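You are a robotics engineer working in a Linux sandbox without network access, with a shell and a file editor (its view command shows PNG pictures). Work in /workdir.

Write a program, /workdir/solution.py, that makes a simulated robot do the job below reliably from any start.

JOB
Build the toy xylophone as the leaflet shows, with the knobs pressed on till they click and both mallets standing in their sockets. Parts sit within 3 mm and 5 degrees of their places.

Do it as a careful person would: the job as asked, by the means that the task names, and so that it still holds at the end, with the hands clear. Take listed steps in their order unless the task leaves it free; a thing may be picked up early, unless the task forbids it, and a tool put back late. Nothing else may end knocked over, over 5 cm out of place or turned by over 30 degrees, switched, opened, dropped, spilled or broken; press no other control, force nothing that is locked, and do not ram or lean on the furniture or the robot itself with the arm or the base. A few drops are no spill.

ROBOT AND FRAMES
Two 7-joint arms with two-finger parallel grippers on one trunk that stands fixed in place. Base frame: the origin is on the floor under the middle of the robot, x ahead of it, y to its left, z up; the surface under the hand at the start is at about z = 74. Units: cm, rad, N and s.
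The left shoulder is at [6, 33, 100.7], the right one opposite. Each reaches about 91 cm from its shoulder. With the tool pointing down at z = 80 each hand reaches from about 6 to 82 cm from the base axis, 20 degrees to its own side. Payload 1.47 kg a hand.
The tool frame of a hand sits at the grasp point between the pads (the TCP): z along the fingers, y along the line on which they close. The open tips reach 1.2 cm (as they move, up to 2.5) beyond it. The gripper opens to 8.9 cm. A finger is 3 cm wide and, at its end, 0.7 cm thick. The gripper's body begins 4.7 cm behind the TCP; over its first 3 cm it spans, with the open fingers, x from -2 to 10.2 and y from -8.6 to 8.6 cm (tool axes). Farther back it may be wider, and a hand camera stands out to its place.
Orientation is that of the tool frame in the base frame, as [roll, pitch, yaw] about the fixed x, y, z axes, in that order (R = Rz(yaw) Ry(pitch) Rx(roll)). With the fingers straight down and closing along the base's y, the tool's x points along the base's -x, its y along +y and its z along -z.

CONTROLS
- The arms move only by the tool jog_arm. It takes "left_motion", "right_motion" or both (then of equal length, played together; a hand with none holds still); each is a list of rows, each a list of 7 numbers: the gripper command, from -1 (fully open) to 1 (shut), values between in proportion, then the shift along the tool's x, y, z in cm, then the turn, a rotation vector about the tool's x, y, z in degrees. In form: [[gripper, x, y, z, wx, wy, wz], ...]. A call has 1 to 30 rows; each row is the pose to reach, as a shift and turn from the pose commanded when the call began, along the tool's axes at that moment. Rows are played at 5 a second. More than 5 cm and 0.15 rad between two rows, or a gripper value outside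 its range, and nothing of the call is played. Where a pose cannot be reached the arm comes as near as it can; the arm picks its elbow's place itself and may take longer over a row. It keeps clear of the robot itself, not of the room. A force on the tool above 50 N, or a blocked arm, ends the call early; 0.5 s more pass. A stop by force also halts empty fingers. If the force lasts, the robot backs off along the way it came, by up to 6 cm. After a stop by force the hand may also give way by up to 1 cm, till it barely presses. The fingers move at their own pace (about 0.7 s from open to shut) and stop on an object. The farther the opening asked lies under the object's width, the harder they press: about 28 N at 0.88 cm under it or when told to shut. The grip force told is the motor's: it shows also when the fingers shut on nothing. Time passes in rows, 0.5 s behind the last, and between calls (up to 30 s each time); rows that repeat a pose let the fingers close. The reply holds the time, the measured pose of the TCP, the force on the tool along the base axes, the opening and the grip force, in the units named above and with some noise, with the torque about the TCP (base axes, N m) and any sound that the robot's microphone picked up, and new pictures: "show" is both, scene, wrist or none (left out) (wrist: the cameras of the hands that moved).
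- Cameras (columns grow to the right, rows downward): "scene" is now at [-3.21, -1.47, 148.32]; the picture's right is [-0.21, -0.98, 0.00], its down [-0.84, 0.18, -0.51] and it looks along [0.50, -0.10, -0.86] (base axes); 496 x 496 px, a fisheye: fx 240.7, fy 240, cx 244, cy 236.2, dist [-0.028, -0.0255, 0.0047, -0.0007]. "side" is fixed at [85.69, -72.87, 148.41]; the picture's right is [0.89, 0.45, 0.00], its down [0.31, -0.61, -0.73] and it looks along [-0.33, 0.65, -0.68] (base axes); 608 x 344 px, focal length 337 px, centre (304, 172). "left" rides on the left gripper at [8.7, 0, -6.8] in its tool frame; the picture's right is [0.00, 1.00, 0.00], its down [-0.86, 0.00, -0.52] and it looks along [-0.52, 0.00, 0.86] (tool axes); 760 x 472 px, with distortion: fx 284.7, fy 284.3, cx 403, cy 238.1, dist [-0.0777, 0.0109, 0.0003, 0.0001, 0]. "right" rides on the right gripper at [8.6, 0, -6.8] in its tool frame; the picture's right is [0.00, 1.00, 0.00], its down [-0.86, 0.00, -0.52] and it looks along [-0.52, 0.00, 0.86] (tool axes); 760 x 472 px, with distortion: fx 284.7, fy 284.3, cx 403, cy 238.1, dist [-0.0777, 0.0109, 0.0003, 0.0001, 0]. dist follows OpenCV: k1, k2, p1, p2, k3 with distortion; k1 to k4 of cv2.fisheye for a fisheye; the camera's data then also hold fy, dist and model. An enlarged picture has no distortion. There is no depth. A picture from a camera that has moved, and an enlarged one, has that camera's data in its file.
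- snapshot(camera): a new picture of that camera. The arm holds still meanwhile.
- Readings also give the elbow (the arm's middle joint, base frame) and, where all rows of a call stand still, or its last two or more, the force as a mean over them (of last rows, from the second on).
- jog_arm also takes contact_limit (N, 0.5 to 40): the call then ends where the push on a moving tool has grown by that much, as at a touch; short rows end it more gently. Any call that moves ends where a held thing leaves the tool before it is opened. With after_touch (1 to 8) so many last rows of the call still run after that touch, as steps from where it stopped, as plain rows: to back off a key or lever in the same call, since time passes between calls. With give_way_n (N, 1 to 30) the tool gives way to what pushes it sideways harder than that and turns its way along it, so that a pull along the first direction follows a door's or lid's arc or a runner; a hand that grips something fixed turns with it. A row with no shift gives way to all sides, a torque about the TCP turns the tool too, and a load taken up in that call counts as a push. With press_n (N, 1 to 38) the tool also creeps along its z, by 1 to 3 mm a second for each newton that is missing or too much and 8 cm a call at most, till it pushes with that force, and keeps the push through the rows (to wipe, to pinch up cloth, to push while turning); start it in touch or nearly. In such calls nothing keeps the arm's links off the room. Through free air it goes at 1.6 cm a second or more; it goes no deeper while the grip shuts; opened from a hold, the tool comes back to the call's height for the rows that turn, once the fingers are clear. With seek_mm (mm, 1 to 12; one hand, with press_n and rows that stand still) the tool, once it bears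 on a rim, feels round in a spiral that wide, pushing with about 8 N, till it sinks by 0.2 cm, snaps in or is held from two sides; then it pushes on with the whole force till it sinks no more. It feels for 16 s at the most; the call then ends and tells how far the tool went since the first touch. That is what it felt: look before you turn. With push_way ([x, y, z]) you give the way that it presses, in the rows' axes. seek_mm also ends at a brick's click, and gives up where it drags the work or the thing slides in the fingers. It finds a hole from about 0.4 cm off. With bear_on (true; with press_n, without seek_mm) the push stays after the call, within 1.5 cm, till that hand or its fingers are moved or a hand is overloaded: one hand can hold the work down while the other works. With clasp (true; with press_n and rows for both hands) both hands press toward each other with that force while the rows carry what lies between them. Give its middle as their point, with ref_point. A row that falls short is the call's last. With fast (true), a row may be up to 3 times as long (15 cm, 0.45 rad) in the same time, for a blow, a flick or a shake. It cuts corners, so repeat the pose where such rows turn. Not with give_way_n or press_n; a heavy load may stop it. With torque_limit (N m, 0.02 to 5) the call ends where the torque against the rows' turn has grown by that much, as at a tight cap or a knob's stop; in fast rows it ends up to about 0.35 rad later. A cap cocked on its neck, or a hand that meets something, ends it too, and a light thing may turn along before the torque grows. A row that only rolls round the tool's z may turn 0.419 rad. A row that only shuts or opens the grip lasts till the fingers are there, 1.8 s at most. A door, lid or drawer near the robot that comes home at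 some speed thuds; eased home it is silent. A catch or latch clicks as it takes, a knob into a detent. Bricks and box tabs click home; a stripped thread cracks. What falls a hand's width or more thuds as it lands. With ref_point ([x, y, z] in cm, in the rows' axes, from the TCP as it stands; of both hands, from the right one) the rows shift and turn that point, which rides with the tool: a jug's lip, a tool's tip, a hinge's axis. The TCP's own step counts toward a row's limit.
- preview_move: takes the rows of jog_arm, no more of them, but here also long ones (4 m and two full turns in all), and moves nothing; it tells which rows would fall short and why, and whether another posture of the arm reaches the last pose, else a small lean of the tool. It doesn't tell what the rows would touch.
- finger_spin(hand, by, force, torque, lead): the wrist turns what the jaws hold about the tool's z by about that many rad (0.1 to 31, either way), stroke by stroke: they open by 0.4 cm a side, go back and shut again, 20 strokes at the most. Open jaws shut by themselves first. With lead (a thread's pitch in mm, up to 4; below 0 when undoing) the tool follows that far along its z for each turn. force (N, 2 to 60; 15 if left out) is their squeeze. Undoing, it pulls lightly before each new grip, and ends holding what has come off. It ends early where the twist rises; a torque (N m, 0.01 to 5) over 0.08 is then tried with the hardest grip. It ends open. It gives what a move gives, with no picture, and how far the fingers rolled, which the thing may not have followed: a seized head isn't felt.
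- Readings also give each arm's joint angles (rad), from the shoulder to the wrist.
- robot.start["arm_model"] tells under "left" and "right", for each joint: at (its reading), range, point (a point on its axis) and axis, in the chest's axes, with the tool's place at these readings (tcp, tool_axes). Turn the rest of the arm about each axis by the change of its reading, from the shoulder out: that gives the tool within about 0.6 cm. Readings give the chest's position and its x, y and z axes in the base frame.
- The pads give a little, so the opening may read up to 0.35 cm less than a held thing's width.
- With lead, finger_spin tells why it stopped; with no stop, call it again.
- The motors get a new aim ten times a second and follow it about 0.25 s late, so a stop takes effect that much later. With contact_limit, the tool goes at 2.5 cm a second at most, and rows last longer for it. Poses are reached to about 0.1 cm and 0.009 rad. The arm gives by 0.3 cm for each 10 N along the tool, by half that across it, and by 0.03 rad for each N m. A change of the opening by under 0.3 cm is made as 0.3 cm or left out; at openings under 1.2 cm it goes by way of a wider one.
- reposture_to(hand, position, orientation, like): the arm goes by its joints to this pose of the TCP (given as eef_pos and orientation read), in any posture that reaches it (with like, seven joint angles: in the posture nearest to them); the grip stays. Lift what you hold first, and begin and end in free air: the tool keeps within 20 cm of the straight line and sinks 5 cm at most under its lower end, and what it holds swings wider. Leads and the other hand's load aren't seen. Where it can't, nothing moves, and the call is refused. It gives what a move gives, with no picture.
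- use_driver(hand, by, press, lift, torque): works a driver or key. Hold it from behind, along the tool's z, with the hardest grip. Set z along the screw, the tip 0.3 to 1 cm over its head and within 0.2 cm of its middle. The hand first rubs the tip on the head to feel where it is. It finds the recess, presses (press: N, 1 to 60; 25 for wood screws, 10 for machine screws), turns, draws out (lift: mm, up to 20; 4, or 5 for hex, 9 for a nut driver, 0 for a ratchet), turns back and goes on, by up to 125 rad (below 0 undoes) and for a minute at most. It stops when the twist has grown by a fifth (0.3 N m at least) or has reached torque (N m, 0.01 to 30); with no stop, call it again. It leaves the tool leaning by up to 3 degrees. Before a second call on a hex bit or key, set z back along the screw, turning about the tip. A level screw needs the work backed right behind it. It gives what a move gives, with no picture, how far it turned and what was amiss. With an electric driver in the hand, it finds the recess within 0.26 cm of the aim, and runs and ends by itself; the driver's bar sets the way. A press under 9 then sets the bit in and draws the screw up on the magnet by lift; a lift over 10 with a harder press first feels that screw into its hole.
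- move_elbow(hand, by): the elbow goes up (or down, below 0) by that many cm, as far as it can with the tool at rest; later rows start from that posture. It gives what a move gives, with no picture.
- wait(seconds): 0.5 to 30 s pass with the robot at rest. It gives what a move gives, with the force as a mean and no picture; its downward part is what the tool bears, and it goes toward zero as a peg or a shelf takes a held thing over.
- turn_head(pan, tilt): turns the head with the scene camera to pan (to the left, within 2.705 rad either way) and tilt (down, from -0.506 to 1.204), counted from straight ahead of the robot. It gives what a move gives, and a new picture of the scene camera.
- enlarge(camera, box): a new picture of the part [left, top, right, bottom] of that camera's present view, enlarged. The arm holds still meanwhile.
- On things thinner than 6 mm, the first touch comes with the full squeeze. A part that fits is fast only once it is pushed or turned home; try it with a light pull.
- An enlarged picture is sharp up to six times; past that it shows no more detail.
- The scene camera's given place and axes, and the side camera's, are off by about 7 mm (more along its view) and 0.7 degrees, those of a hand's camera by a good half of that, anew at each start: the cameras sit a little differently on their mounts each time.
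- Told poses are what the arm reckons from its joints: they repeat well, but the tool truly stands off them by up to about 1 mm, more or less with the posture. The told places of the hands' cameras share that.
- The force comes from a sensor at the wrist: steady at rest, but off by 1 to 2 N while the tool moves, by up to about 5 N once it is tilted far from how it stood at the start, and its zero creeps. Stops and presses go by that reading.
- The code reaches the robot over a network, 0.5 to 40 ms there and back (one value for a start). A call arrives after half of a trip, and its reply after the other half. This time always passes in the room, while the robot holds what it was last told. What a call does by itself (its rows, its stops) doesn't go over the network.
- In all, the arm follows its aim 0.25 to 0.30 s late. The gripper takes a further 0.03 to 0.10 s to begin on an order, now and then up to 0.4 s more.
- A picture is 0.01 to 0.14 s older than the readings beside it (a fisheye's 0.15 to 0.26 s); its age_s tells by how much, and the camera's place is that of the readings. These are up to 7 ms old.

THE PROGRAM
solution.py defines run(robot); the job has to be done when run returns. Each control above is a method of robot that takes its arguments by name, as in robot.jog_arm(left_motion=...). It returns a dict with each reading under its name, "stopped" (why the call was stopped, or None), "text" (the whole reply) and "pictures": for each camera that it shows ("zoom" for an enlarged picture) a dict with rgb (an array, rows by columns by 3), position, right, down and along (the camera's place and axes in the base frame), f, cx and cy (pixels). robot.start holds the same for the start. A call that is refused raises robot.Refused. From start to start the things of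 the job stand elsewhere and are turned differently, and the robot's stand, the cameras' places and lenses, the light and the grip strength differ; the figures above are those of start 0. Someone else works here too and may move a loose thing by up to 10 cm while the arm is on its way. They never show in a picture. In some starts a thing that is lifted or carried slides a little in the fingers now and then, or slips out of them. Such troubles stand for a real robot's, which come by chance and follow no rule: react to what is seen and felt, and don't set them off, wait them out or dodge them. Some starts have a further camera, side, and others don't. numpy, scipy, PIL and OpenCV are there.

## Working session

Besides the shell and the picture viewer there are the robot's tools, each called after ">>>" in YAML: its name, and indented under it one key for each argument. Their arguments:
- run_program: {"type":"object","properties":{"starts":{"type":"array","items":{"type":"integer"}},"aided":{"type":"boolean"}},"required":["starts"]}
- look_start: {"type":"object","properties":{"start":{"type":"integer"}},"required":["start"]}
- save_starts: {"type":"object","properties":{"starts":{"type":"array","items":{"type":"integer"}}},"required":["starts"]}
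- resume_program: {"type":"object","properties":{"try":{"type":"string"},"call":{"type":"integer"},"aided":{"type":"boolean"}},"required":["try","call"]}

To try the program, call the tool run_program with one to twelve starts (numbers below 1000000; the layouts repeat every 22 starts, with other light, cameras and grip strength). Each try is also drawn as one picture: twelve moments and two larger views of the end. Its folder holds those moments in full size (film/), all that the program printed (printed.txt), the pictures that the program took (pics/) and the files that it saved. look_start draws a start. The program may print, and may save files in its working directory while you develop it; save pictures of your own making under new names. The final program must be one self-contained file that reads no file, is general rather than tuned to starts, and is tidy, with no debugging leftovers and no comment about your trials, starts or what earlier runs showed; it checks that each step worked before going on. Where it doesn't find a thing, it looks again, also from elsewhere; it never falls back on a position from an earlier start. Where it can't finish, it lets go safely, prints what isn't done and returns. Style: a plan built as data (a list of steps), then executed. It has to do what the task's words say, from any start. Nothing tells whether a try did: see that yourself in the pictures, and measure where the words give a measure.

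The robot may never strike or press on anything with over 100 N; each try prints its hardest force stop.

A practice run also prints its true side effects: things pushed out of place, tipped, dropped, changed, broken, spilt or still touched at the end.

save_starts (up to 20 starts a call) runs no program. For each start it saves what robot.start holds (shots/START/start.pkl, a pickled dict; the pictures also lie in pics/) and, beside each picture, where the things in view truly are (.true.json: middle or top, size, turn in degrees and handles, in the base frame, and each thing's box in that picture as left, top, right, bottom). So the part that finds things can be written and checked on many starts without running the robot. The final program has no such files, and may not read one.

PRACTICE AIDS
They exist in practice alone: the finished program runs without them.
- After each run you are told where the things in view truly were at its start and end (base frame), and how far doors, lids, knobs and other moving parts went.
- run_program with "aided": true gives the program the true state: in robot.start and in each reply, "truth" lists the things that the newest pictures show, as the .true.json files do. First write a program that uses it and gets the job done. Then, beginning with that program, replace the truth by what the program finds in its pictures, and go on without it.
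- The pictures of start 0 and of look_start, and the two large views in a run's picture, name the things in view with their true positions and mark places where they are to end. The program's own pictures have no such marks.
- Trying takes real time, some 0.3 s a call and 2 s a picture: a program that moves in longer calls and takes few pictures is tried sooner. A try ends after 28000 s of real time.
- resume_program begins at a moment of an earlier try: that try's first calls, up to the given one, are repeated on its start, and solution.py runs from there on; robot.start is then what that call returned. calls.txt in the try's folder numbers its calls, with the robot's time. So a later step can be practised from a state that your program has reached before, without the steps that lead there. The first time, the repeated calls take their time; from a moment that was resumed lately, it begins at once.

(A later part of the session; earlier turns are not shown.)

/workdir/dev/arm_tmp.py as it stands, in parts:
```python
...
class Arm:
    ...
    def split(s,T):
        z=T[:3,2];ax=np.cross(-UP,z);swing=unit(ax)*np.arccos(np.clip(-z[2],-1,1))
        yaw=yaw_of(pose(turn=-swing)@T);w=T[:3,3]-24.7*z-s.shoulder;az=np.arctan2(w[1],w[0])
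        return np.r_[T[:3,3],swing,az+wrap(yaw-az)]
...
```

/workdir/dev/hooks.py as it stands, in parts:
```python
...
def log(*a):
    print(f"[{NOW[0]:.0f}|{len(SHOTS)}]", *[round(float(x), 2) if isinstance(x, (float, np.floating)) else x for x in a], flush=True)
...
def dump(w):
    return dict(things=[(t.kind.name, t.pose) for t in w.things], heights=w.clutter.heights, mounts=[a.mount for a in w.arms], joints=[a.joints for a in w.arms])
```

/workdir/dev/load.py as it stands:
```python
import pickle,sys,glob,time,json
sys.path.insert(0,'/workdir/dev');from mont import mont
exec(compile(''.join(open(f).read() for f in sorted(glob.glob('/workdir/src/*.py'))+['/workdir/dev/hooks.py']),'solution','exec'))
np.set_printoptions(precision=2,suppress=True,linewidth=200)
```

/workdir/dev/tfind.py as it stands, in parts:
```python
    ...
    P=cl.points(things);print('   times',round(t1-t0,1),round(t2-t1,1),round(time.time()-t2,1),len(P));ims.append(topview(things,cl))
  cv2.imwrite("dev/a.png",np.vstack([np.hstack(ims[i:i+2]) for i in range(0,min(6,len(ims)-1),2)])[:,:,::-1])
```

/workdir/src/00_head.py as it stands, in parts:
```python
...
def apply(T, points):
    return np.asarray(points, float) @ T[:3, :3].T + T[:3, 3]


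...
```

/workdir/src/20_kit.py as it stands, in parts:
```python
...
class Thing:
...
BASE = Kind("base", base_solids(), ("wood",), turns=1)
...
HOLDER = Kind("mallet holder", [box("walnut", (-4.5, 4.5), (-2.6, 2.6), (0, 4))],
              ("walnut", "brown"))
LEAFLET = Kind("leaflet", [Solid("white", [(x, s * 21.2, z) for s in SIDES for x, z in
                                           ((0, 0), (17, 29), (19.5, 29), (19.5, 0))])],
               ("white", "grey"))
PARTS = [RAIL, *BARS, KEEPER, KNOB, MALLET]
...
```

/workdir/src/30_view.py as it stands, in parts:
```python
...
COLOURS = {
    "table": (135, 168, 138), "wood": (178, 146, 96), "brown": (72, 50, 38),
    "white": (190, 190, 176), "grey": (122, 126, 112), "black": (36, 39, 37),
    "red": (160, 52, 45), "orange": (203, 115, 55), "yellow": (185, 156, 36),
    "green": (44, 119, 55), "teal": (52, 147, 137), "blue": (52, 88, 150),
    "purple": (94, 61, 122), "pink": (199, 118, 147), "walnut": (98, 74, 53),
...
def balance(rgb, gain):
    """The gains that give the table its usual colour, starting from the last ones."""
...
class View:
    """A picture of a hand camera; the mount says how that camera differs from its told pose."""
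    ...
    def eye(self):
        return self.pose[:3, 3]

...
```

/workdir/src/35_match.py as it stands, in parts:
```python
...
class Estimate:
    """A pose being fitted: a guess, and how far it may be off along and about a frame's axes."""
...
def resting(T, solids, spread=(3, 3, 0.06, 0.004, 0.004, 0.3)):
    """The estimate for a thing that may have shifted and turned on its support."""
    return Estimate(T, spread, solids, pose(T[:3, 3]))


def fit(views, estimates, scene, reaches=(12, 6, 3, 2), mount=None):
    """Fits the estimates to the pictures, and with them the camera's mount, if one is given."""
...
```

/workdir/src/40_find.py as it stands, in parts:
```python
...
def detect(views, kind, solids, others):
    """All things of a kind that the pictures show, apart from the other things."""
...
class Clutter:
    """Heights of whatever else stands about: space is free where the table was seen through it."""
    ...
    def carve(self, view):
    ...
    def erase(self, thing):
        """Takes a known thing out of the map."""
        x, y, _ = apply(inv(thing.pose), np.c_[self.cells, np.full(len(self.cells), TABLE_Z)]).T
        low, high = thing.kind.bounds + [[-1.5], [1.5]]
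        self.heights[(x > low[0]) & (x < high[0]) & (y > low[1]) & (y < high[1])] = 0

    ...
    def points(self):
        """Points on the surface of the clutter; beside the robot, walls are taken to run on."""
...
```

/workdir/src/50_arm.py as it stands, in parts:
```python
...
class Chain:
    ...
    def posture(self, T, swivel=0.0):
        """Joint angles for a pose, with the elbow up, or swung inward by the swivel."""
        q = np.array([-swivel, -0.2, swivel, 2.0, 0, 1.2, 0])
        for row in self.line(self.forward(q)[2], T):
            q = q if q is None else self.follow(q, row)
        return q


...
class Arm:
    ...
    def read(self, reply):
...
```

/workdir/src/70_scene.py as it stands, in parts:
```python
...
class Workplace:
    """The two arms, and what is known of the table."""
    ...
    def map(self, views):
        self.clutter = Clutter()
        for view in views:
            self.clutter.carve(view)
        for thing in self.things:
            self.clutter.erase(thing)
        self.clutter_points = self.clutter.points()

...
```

>>> run_program:
  starts: [11,12,13,15,16,18,20,1]

```text
start 11: the program ran to its end; ended at 89 s after 36 calls; force stops 0; side effects: none; picture: runs/011_start11/film.png
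truly, at the start (base frame, cm): xylophone base middle [51.2, 7.3, 77.2], turned -96.0 degrees; brown rail middle [69.0, 23.5, 75.5], turned -90.0 degrees; brown rail middle [70.8, -8.6, 75.5], turned -95.0 degrees; red bar middle [51.1, 34.1, 74.5], turned -85.0 degrees; orange bar middle [50.7, -25.6, 74.5], turned -97.0 degrees; yellow bar middle [46.1, 49.7, 74.5], turned 154.0 degrees; green bar middle [48.8, 27.5, 74.5], turned -88.0 degrees; teal bar middle [50.2, -31.6, 74.5], turned 100.0 degrees; blue bar middle [61.6, -18.8, 74.5], turned 90.0 degrees; purple bar middle [68.3, 46.7, 74.5], turned 6.0 degrees; pink bar middle [65.5, -26.9, 74.5], turned 108.0 degrees; white keeper strip middle [74.9, 21.0, 74.5], turned -88.0 degrees; white keeper strip middle [75.9, -11.2, 74.5], turned 88.0 degrees; mallet middle [74.3, -30.2, 82.0], turned 88.0 degrees; mallet middle [79.9, -30.3, 82.0], turned 88.0 degrees; black knob middle [64.3, 19.2, 74.8], turned 40.0 degrees
truly, at the end (base frame, cm): xylophone base middle [51.2, 7.3, 77.2], turned -96.0 degrees; brown rail middle [69.0, 23.5, 75.5], turned -90.0 degrees; brown rail middle [70.8, -8.6, 75.5], turned -95.0 degrees; red bar middle [51.1, 34.1, 74.5], turned -85.0 degrees; orange bar middle [50.7, -25.6, 74.5], turned -97.0 degrees; yellow bar middle [46.1, 49.7, 74.5], turned 154.0 degrees; green bar middle [48.8, 27.5, 74.5], turned -88.0 degrees; teal bar middle [50.2, -31.6, 74.5], turned 100.0 degrees; blue bar middle [61.6, -18.8, 74.5], turned 90.0 degrees; purple bar middle [68.3, 46.7, 74.5], turned 6.0 degrees; pink bar middle [65.5, -26.9, 74.5], turned 108.0 degrees; white keeper strip middle [74.9, 21.0, 74.5], turned -88.0 degrees; white keeper strip middle [75.9, -11.2, 74.5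], turned 88.0 degrees; mallet middle [74.3, -30.2, 82.0], turned 88.0 degrees; mallet middle [79.9, -30.3, 82.0], turned 88.0 degrees; black knob middle [64.3, 19.2, 74.8], turned 40.0 degrees
[42|8] mount left [ 0.02 -0.04 -0.08 -0.26  0.18  0.11] [51.1  7.3 74. ] -95.45 0.99
[83|16] mount right [-0.48 -0.1  -0.04 -0.14 -0.11 -0.03] [51.24  7.31 74.  ] -95.62 0.99
[89|16] missing [] [(0.79, 'knob'), (0.79, 'knob')]

start 12: the program ran to its end; ended at 89 s after 36 calls; force stops 0; side effects: none; picture: runs/011_start12/film.png
truly, at the start (base frame, cm): xylophone base middle [44.6, -5.0, 77.2], turned 143.0 degrees; brown rail middle [65.4, 11.9, 75.5], turned -92.0 degrees; brown rail middle [70.8, -16.4, 75.5], turned -89.0 degrees; red bar middle [87.6, 30.5, 74.5], turned 37.0 degrees; orange bar middle [83.5, -35.7, 74.5], turned 57.0 degrees; yellow bar middle [62.7, 44.2, 74.5], turned 109.0 degrees; green bar middle [39.7, 38.8, 74.5], turned -16.0 degrees; teal bar middle [54.8, -43.1, 74.5], turned -76.0 degrees; blue bar middle [54.5, -24.1, 74.5], turned -82.0 degrees; purple bar middle [42.6, 23.5, 74.5], turned -155.0 degrees; pink bar middle [39.1, -24.5, 74.5], turned -81.0 degrees; white keeper strip middle [71.7, 13.4, 74.5], turned -79.0 degrees; white keeper strip middle [74.0, -18.5, 74.5], turned -90.0 degrees; mallet middle [67.4, -38.3, 82.0], turned 98.0 degrees; mallet middle [73.0, -37.5, 82.0], turned 98.0 degrees; black knob middle [64.5, 30.3, 74.8], turned 143.0 degrees
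truly, at the end (base frame, cm): xylophone base middle [44.6, -5.0, 77.2], turned 143.0 degrees; brown rail middle [65.4, 11.9, 75.5], turned -92.0 degrees; brown rail middle [70.8, -16.4, 75.5], turned -89.0 degrees; red bar middle [87.6, 30.5, 74.5], turned 37.0 degrees; orange bar middle [83.5, -35.7, 74.5], turned 57.0 degrees; yellow bar middle [62.7, 44.2, 74.5], turned 109.0 degrees; green bar middle [39.7, 38.8, 74.5], turned -16.0 degrees; teal bar middle [54.8, -43.1, 74.5], turned -76.0 degrees; blue bar middle [54.5, -24.1, 74.5], turned -82.0 degrees; purple bar middle [42.6, 23.5, 74.5], turned -155.0 degrees; pink bar middle [39.1, -24.5, 74.5], turned -81.0 degrees; white keeper strip middle [71.7, 13.4, 74.5], turned -79.0 degrees; white keeper strip middle [74.0, -18.5, 74.5], turned -90.0 degrees; mallet middle [67.4, -38.3, 82.0], turned 98.0 degrees; mallet middle [73.0, -37.5, 82.0], turned 98.0 degrees; black knob middle [64.5, 30.3, 74.8], turned 143.0 degrees
[41|8] mount left [ 0.13 -0.06 -1.25 -0.39  0.12  0.06] [44.53 -4.99 74.  ] 143.06 0.99
[82|16] mount right [-0.21  0.08 -0.06  0.08  0.4   0.25] [44.64 -4.97 74.  ] 143.25 0.99
[88|16] missing [] [(0.76, 'knob'), (0.78, 'knob')]

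start 13: the program ran to its end; ended at 89 s after 36 calls; force stops 0; side effects: none; picture: runs/011_start13/film.png
truly, at the start (base frame, cm): xylophone base middle [57.1, 8.3, 77.2], turned -91.0 degrees; brown rail middle [68.3, 24.6, 75.5], turned -96.0 degrees; brown rail middle [68.9, -8.0, 75.5], turned -98.0 degrees; red bar middle [53.9, 34.2, 74.5], turned -95.0 degrees; orange bar middle [44.9, -22.4, 74.5], turned -18.0 degrees; yellow bar middle [59.5, 52.6, 74.5], turned 146.0 degrees; green bar middle [53.9, 29.2, 74.5], turned -89.0 degrees; teal bar middle [65.7, -30.9, 74.5], turned 58.0 degrees; blue bar middle [57.1, -14.0, 74.5], turned -81.0 degrees; purple bar middle [58.8, 40.6, 74.5], turned -73.0 degrees; pink bar middle [58.5, -22.8, 74.5], turned -88.0 degrees; white keeper strip middle [75.0, 24.1, 74.5], turned -96.0 degrees; white keeper strip middle [74.6, -10.8, 74.5], turned -91.0 degrees; mallet middle [82.3, -25.5, 82.0], turned 66.0 degrees; mallet middle [87.4, -27.8, 82.0], turned 66.0 degrees; black knob middle [69.2, 42.2, 74.8], turned -4.0 degrees
truly, at the end (base frame, cm): xylophone base middle [57.1, 8.3, 77.2], turned -91.0 degrees; brown rail middle [68.3, 24.6, 75.5], turned -96.0 degrees; brown rail middle [68.9, -8.0, 75.5], turned -98.0 degrees; red bar middle [53.9, 34.2, 74.5], turned -95.0 degrees; orange bar middle [44.9, -22.4, 74.5], turned -18.0 degrees; yellow bar middle [59.5, 52.6, 74.5], turned 146.0 degrees; green bar middle [53.9, 29.2, 74.5], turned -89.0 degrees; teal bar middle [65.7, -30.9, 74.5], turned 58.0 degrees; blue bar middle [57.1, -14.0, 74.5], turned -81.0 degrees; purple bar middle [58.8, 40.6, 74.5], turned -73.0 degrees; pink bar middle [58.5, -22.8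, 74.5], turned -88.0 degrees; white keeper strip middle [75.0, 24.1, 74.5], turned -96.0 degrees; white keeper strip middle [74.6, -10.8, 74.5], turned -91.0 degrees; mallet middle [82.3, -25.5, 82.0], turned 66.0 degrees; mallet middle [87.4, -27.8, 82.0], turned 66.0 degrees; black knob middle [69.2, 42.2, 74.8], turned -4.0 degrees
[41|8] mount left [-0.07  0.08 -0.03 -0.3   0.4   0.24] [57.11  8.29 74.  ] -91.78 0.99
[82|16] mount right [0.61 0.15 0.27 0.12 0.17 0.05] [57.13  8.27 74.  ] -91.4 0.99
[89|16] missing [] [(0.76, 'knob'), (0.78, 'knob')]

start 15: the program ran to its end; ended at 89 s after 36 calls; force stops 0; side effects: none; picture: runs/011_start15/film.png
truly, at the start (base frame, cm): xylophone base middle [46.6, -4.1, 77.2], turned -149.0 degrees; brown rail middle [77.4, 10.9, 75.5], turned 92.0 degrees; brown rail middle [68.5, -4.1, 75.5], turned -88.0 degrees; red bar middle [63.8, 18.3, 74.5], turned -121.0 degrees; orange bar middle [50.6, -32.6, 74.5], turned -91.0 degrees; yellow bar middle [70.2, 33.2, 74.5], turned -102.0 degrees; green bar middle [53.1, 43.7, 74.5], turned 75.0 degrees; teal bar middle [35.5, -38.5, 74.5], turned -91.0 degrees; blue bar middle [54.1, -22.7, 74.5], turned -94.0 degrees; purple bar middle [41.5, 24.2, 74.5], turned 73.0 degrees; pink bar middle [82.0, -44.2, 74.5], turned -148.0 degrees; white keeper strip middle [73.8, 13.0, 74.5], turned -90.0 degrees; white keeper strip middle [74.6, -18.5, 74.5], turned -91.0 degrees; mallet middle [68.7, -42.0, 82.0], turned 62.0 degrees; mallet middle [73.6, -44.6, 82.0], turned 62.0 degrees; black knob middle [88.3, 41.4, 74.8], turned 127.0 degrees
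truly, at the end (base frame, cm): xylophone base middle [46.6, -4.1, 77.2], turned -149.0 degrees; brown rail middle [77.4, 10.9, 75.5], turned 92.0 degrees; brown rail middle [68.5, -4.1, 75.5], turned -88.0 degrees; red bar middle [63.8, 18.3, 74.5], turned -121.0 degrees; orange bar middle [50.6, -32.6, 74.5], turned -91.0 degrees; yellow bar middle [70.2, 33.2, 74.5], turned -102.0 degrees; green bar middle [53.1, 43.7, 74.5], turned 75.0 degrees; teal bar middle [35.5, -38.5, 74.5], turned -91.0 degrees; blue bar middle [54.1, -22.7, 74.5], turned -94.0 degrees; purple bar middle [41.5, 24.2, 74.5], turned 73.0 degrees; pink bar middle [82.0, -44.2, 74.5], turned -148.0 degrees; white keeper strip middle [73.8, 13.0, 74.5], turned -90.0 degrees; white keeper strip middle [74.6, -18.5, 74.5], turned -91.0 degrees; mallet middle [68.7, -42.0, 82.0], turned 62.0 degrees; mallet middle [73.6, -44.6, 82.0], turned 62.0 degrees; black knob middle [88.3, 41.4, 74.8], turned 127.0 degrees
[41|8] mount left [ 0.24 -0.41  0.17 -0.25 -0.1  -0.08] [46.42 -4.09 74.  ] -148.87 0.99
[82|16] mount right [-0.39 -0.2  -0.69 -0.2   0.04  0.05] [46.53 -4.03 74.  ] -149.5 0.99
[89|16] missing [] [(0.78, 'knob'), (0.79, 'knob')]

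start 16: the program ran to its end; ended at 89 s after 36 calls; force stops 0; side effects: none; picture: runs/011_start16/film.png
truly, at the start (base frame, cm): xylophone base middle [57.5, -2.5, 77.2], turned -97.0 degrees; brown rail middle [69.3, 17.9, 75.5], turned -89.0 degrees; brown rail middle [70.7, -16.8, 75.5], turned -90.0 degrees; red bar middle [40.0, 18.6, 74.5], turned 96.0 degrees; orange bar middle [51.4, -32.3, 74.5], turned 178.0 degrees; yellow bar middle [50.3, 40.6, 74.5], turned -60.0 degrees; green bar middle [56.9, 19.8, 74.5], turned -74.0 degrees; teal bar middle [81.5, -40.9, 74.5], turned 5.0 degrees; blue bar middle [62.6, -26.9, 74.5], turned -95.0 degrees; purple bar middle [64.4, 32.1, 74.5], turned -173.0 degrees; pink bar middle [71.9, -46.1, 74.5], turned 90.0 degrees; white keeper strip middle [74.9, 14.3, 74.5], turned -93.0 degrees; white keeper strip middle [75.0, -19.3, 74.5], turned -87.0 degrees; mallet middle [70.0, -40.3, 82.0], turned 95.0 degrees; mallet middle [75.6, -39.8, 82.0], turned 95.0 degrees; black knob middle [88.8, 37.1, 74.8], turned 100.0 degrees
truly, at the end (base frame, cm): xylophone base middle [57.5, -2.5, 77.2], turned -97.0 degrees; brown rail middle [69.3, 17.9, 75.5], turned -89.0 degrees; brown rail middle [70.7, -16.8, 75.5], turned -90.0 degrees; red bar middle [40.0, 18.6, 74.5], turned 96.0 degrees; orange bar middle [51.4, -32.3, 74.5], turned 178.0 degrees; yellow bar middle [50.3, 40.6, 74.5], turned -60.0 degrees; green bar middle [56.9, 19.8, 74.5], turned -74.0 degrees; teal bar middle [81.5, -40.9, 74.5], turned 5.0 degrees; blue bar middle [62.6, -26.9, 74.5], turned -95.0 degrees; purple bar middle [64.4, 32.1, 74.5], turned -173.0 degrees; pink bar middle [71.9, -46.1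, 74.5], turned 90.0 degrees; white keeper strip middle [74.9, 14.3, 74.5], turned -93.0 degrees; white keeper strip middle [75.0, -19.3, 74.5], turned -87.0 degrees; mallet middle [70.0, -40.3, 82.0], turned 95.0 degrees; mallet middle [75.6, -39.8, 82.0], turned 95.0 degrees; black knob middle [88.8, 37.1, 74.8], turned 100.0 degrees
[41|8] mount left [ 0.36 -0.03  0.78 -0.03 -0.09 -0.08] [57.64 -2.56 74.  ] -97.19 0.99
[82|16] mount right [ 0.29  0.03  0.41  0.12 -0.22 -0.15] [57.66 -2.54 74.  ] -97.21 0.99
[89|16] missing [] [(0.72, 'pink bar'), (0.78, 'knob')]

start 18: the program ran to its end; ended at 90 s after 36 calls; force stops 0; side effects: none; picture: runs/011_start18/film.png
truly, at the start (base frame, cm): xylophone base middle [49.1, -11.7, 77.2], turned -176.0 degrees; brown rail middle [69.3, 12.4, 75.5], turned -84.0 degrees; brown rail middle [69.2, -18.5, 75.5], turned -92.0 degrees; red bar middle [51.9, 27.5, 74.5], turned -76.0 degrees; orange bar middle [42.2, -38.4, 74.5], turned -125.0 degrees; yellow bar middle [49.5, 40.3, 74.5], turned 79.0 degrees; green bar middle [54.1, 4.4, 74.5], turned -128.0 degrees; teal bar middle [45.3, -48.4, 74.5], turned -93.0 degrees; blue bar middle [86.2, -34.6, 74.5], turned 148.0 degrees; purple bar middle [69.5, 35.3, 74.5], turned 99.0 degrees; pink bar middle [54.5, -27.2, 74.5], turned 72.0 degrees; white keeper strip middle [76.4, 12.6, 74.5], turned -94.0 degrees; white keeper strip middle [74.6, -18.9, 74.5], turned -92.0 degrees; mallet middle [63.2, -38.3, 82.0], turned 75.0 degrees; mallet middle [68.6, -39.7, 82.0], turned 75.0 degrees; black knob middle [65.0, 45.4, 74.8], turned 96.0 degrees
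truly, at the end (base frame, cm): xylophone base middle [49.1, -11.7, 77.2], turned -176.0 degrees; brown rail middle [69.3, 12.4, 75.5], turned -84.0 degrees; brown rail middle [69.2, -18.5, 75.5], turned -92.0 degrees; red bar middle [51.9, 27.5, 74.5], turned -76.0 degrees; orange bar middle [42.2, -38.4, 74.5], turned -125.0 degrees; yellow bar middle [49.5, 40.3, 74.5], turned 79.0 degrees; green bar middle [54.1, 4.4, 74.5], turned -128.0 degrees; teal bar middle [45.3, -48.4, 74.5], turned -93.0 degrees; blue bar middle [86.2, -34.6, 74.5], turned 148.0 degrees; purple bar middle [69.5, 35.3, 74.5], turned 99.0 degrees; pink bar middle [54.5, -27.2, 74.5], turned 72.0 degrees; white keeper strip middle [76.4, 12.6, 74.5], turned -94.0 degrees; white keeper strip middle [74.6, -18.9, 74.5], turned -92.0 degrees; mallet middle [63.2, -38.3, 82.0], turned 75.0 degrees; mallet middle [68.6, -39.7, 82.0], turned 75.0 degrees; black knob middle [75.7, 29.9, 74.8], turned -107.0 degrees
[42|8] mount left [ 0.3   0.22 -0.18 -0.1   0.13  0.05] [ 49.27 -11.7   74.  ] -176.02 0.99
[84|16] mount right [ 0.47  0.47  0.09  0.01 -0.12 -0.11] [ 49.21 -11.71  74.  ] -176.49 0.99
[90|16] missing [] [(0.78, 'knob'), (0.79, 'knob')]

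start 20: the program ran to its end; ended at 90 s after 35 calls; force stops 0; side effects: none; picture: runs/011_start20/film.png
truly, at the start (base frame, cm): xylophone base middle [46.2, -8.0, 77.2], turned -59.0 degrees; brown rail middle [67.9, 14.0, 75.5], turned -95.0 degrees; brown rail middle [65.8, -15.2, 75.5], turned -79.0 degrees; red bar middle [35.1, 18.8, 74.5], turned 153.0 degrees; orange bar middle [51.4, -40.2, 74.5], turned -87.0 degrees; yellow bar middle [62.3, 42.7, 74.5], turned -142.0 degrees; green bar middle [49.3, 26.0, 74.5], turned -59.0 degrees; teal bar middle [47.8, -50.8, 74.5], turned 97.0 degrees; blue bar middle [62.4, -46.4, 74.5], turned 175.0 degrees; purple bar middle [90.7, 19.7, 74.5], turned 27.0 degrees; pink bar middle [55.7, -33.9, 74.5], turned 111.0 degrees; white keeper strip middle [74.0, 10.7, 74.5], turned -88.0 degrees; white keeper strip middle [73.7, -27.5, 74.5], turned -95.0 degrees; mallet middle [68.2, -49.9, 82.0], turned 107.0 degrees; mallet middle [73.6, -48.2, 82.0], turned 107.0 degrees; black knob middle [49.0, 34.3, 74.8], turned 16.0 degrees
truly, at the end (base frame, cm): xylophone base middle [46.2, -8.0, 77.2], turned -59.0 degrees; brown rail middle [67.9, 14.0, 75.5], turned -95.0 degrees; brown rail middle [65.8, -15.2, 75.5], turned -79.0 degrees; red bar middle [35.1, 18.8, 74.5], turned 153.0 degrees; orange bar middle [51.4, -40.2, 74.5], turned -87.0 degrees; yellow bar middle [62.3, 42.7, 74.5], turned -142.0 degrees; green bar middle [49.3, 26.0, 74.5], turned -59.0 degrees; teal bar middle [47.8, -50.8, 74.5], turned 97.0 degrees; blue bar middle [62.4, -46.4, 74.5], turned 175.0 degrees; purple bar middle [90.7, 19.7, 74.5], turned 27.0 degrees; pink bar middle [55.7,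 -33.9, 74.5], turned 111.0 degrees; white keeper strip middle [74.0, 10.7, 74.5], turned -88.0 degrees; white keeper strip middle [73.7, -27.5, 74.5], turned -95.0 degrees; mallet middle [68.2, -49.9, 82.0], turned 107.0 degrees; mallet middle [73.6, -48.2, 82.0], turned 107.0 degrees; black knob middle [49.0, 34.3, 74.8], turned 16.0 degrees
[43|8] mount left [-0.18  0.38 -0.06 -0.22 -0.15 -0.07] [46.19 -8.11 74.  ] -58.15 0.99
[85|16] mount right [-0.19  0.03 -0.03 -0.22 -0.03 -0.  ] [46.16 -8.1  74.  ] -58.61 0.99
[90|16] missing [] [(0.75, 'knob'), (0.75, 'knob')]

start 1: the program ran to its end; ended at 89 s after 36 calls; force stops 0; side effects: none; picture: runs/011_start1/film.png
truly, at the start (base frame, cm): xylophone base middle [55.8, -3.6, 77.2], turned -93.0 degrees; brown rail middle [70.1, 17.4, 75.5], turned -87.0 degrees; brown rail middle [66.6, -13.2, 75.5], turned -89.0 degrees; red bar middle [53.7, 23.0, 74.5], turned -93.0 degrees; orange bar middle [44.0, -32.5, 74.5], turned -97.0 degrees; yellow bar middle [51.3, 46.1, 74.5], turned 116.0 degrees; green bar middle [57.7, 17.1, 74.5], turned -95.0 degrees; teal bar middle [54.7, -42.6, 74.5], turned 71.0 degrees; blue bar middle [48.3, -25.6, 74.5], turned -98.0 degrees; purple bar middle [49.3, 32.0, 74.5], turned -101.0 degrees; pink bar middle [83.2, -26.2, 74.5], turned 91.0 degrees; white keeper strip middle [77.6, 8.1, 74.5], turned -89.0 degrees; white keeper strip middle [72.2, -18.8, 74.5], turned -85.0 degrees; mallet middle [72.0, -40.3, 82.0], turned 84.0 degrees; mallet middle [77.6, -40.9, 82.0], turned 84.0 degrees; black knob middle [66.0, 42.8, 74.8], turned 113.0 degrees
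truly, at the end (base frame, cm): xylophone base middle [55.8, -3.6, 77.2], turned -93.0 degrees; brown rail middle [70.1, 17.4, 75.5], turned -87.0 degrees; brown rail middle [66.6, -13.2, 75.5], turned -89.0 degrees; red bar middle [53.7, 23.0, 74.5], turned -93.0 degrees; orange bar middle [44.0, -32.5, 74.5], turned -97.0 degrees; yellow bar middle [51.3, 46.1, 74.5], turned 116.0 degrees; green bar middle [57.7, 17.1, 74.5], turned -95.0 degrees; teal bar middle [54.7, -42.6, 74.5], turned 71.0 degrees; blue bar middle [48.3, -25.6, 74.5], turned -98.0 degrees; purple bar middle [49.3, 32.0, 74.5], turned -101.0 degrees; pink bar middle [83.2, -26.2, 74.5], turned 91.0 degrees; white keeper strip middle [77.6, 8.1, 74.5], turned -89.0 degrees; white keeper strip middle [72.2, -18.8, 74.5], turned -85.0 degrees; mallet middle [72.0, -40.3, 82.0], turned 84.0 degrees; mallet middle [77.6, -40.9, 82.0], turned 84.0 degrees; black knob middle [84.1, 28.4, 74.8], turned -153.0 degrees
[41|8] mount left [-0.31  0.45  0.09  0.05  0.    0.03] [55.89 -3.63 74.  ] -92.74 0.99
[83|16] mount right [ 0.04 -0.11  0.76  0.04  0.28  0.17] [55.89 -3.57 74.  ] -92.46 0.99
[89|16] missing [] [(0.79, 'knob'), (0.79, 'knob')]
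```

```bash
cd /workdir
cat > dev/world.py <<'E'
exec(open('/workdir/dev/load.py').read())
KINDS={k.name:k for k in (BASE,LEAFLET,HOLDER,*PARTS)}
def world(st,path=None):
    class R: start=pickle.load(open(f'/workdir/shots/{st%22}/start.pkl','rb'))
    w=Workplace(R)
    d=pickle.load(open(path or f'/workdir/dev/worlds/{st}.pkl','rb'))
    w.things=[Thing(KINDS[n],T,KINDS[n].solids) for n,T in d['things']];w.base=w.things[0]
    w.clutter.heights=d['heights'];w.clutter_points=w.clutter.points()
    for a,m in zip(w.arms,d['mounts']): a.mount=m;a.aim=a.rest;a.joints=a.chain.posture(a.rest)
    return w
def topview(things,cl,S=4):
    im=cv2.applyColorMap(np.uint8(np.clip(cl.heights.reshape(len(cl.XS),-1)[::-1,::-1]*10,0,255)),cv2.COLORMAP_BONE);im=cv2.resize(im,None,fx=S/2,fy=S/2,interpolation=0)
    for t in things:
        for s in t.solids:
            p=apply(t.pose,s.points);p=np.c_[(80-p[:,1])*S,(110-p[:,0])*S].astype(np.int32)
            cv2.polylines(im,[cv2.convexHull(p)],True,tuple(int(min(255,c*1.3+20)) for c in COLOURS.get(s.material,(200,200,200))),1)
    return im
def views_of(d):
    return [View(s['pic'],s['gain'],d['mounts'][s['side']=='right'],s['gap']) for s in d['shots']]
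E
mkdir -p dev/worlds && cat > dev/mkworlds.py <<'E'
exec(open('/workdir/dev/world.py').read())
for f in sys.argv[1:]:
    st=int(f.split('start')[1].split('/')[0])%22
    d=pickle.load(open(f,'rb'));d.pop('shots');pickle.dump(d,open(f'/workdir/dev/worlds/{st}.pkl','wb'))
E
python3 dev/mkworlds.py runs/011_start*/log.pkl && python3 - <<'E'
exec(open('/workdir/dev/world.py').read())
ims=[]
for st in (1,12,13,15,16,20):
    w=world(st);im=topview(w.things,w.clutter);cv2.putText(im,str(st),(5,20),0,.7,(255,0,0),2);ims.append(im);print(len(w.clutter_points))
cv2.imwrite("dev/a.png",np.vstack([np.hstack(ims[i:i+2]) for i in range(0,6,2)])[:,:,::-1])
E
```

```text
78388
71672
87788
70596
85812
65438
```

View /workdir/dev/a.png

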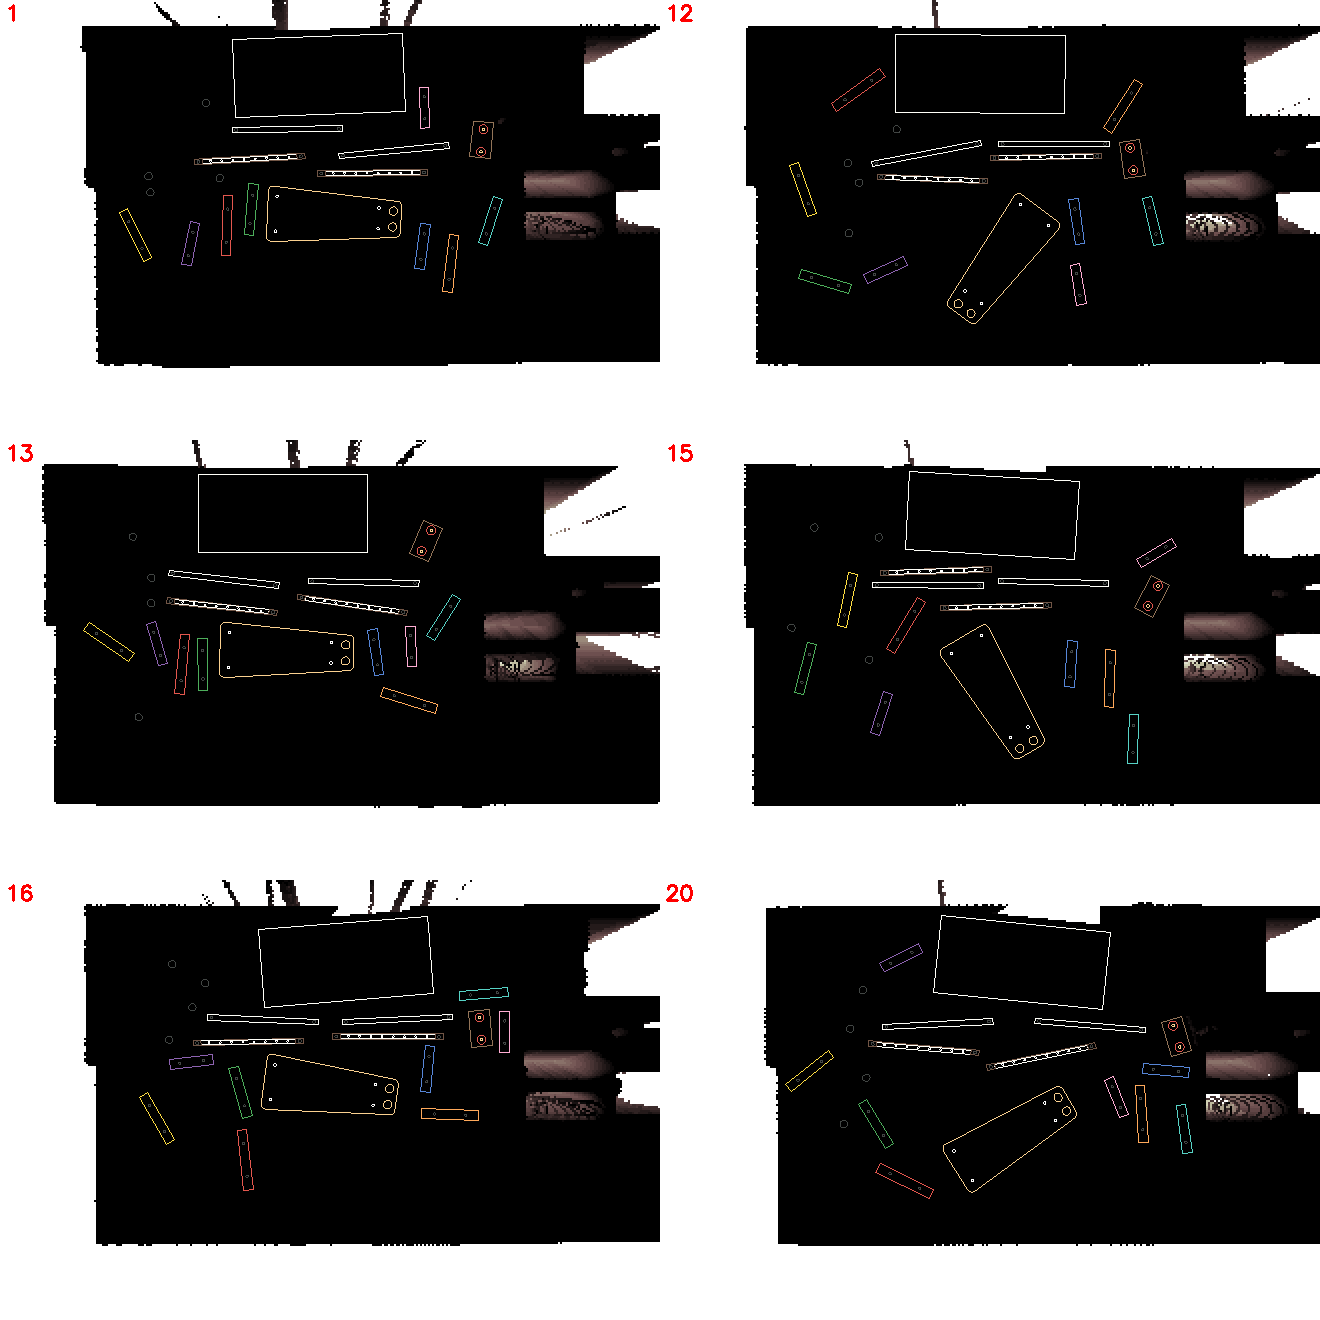

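```bash
cd /workdir && cat > dev/mkold.py <<'E'
exec(open('/workdir/dev/world.py').read())
for st in map(int,sys.argv[1:]):
    lg=pickle.load(open(f'runs/008_start{st}/log.pkl','rb'));mounts=[]
    V={h:[View(l['pic'],balance(l['pic']['rgb'],np.ones(3,np.float32)),np.eye(4),8.88) for l in lg if l['side']==h] for h in('left','right')}
    for h,vs in V.items():
        b=detect(vs,BASE,BASE.solids,[])
        m=Estimate(np.eye(4),[.5]*3+[.005]*3);e=resting(b[0].pose,BASE.solids,(3,3,.01,.001,.001,.3))
        fit(vs[-3:],[e],[],(16,10,5,3,2),m);mounts.append(m.pose)
        for v in vs:v.pose=v.told@m.pose
    vs=V['left']+V['right'];things=[]
    for k in(BASE,LEAFLET,HOLDER,*PARTS): things+=detect(vs,k,k.solids,things)[:k.count]
    cl=Clutter()
    for v in vs: cl.carve(v)
    for t in things: cl.erase(t)
    print(st,len(things))
    pickle.dump(dict(things=[(t.kind.name,t.pose) for t in things],heights=cl.heights,mounts=mounts),open(f'dev/worlds/{st}.pkl','wb'))
E
(python3 dev/mkold.py 0 2 3 4 5 & python3 dev/mkold.py 6 7 8 9 10; wait)
python3 - <<'E'
exec(open('/workdir/dev/world.py').read())
ims=[]
for st in (0,2,4,6,9,10):
    w=world(st);im=topview(w.things,w.clutter);cv2.putText(im,str(st),(5,20),0,.7,(255,0,0),2);ims.append(im[:380])
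cv2.imwrite("dev/a.png",np.vstack([np.hstack(ims[i:i+2]) for i in range(0,6,2)])[:,:,::-1])
E
```

```text
0 21
2 21
3 21
4 21
5 21
6 21
7 21
8 21
9 21
10 21
```

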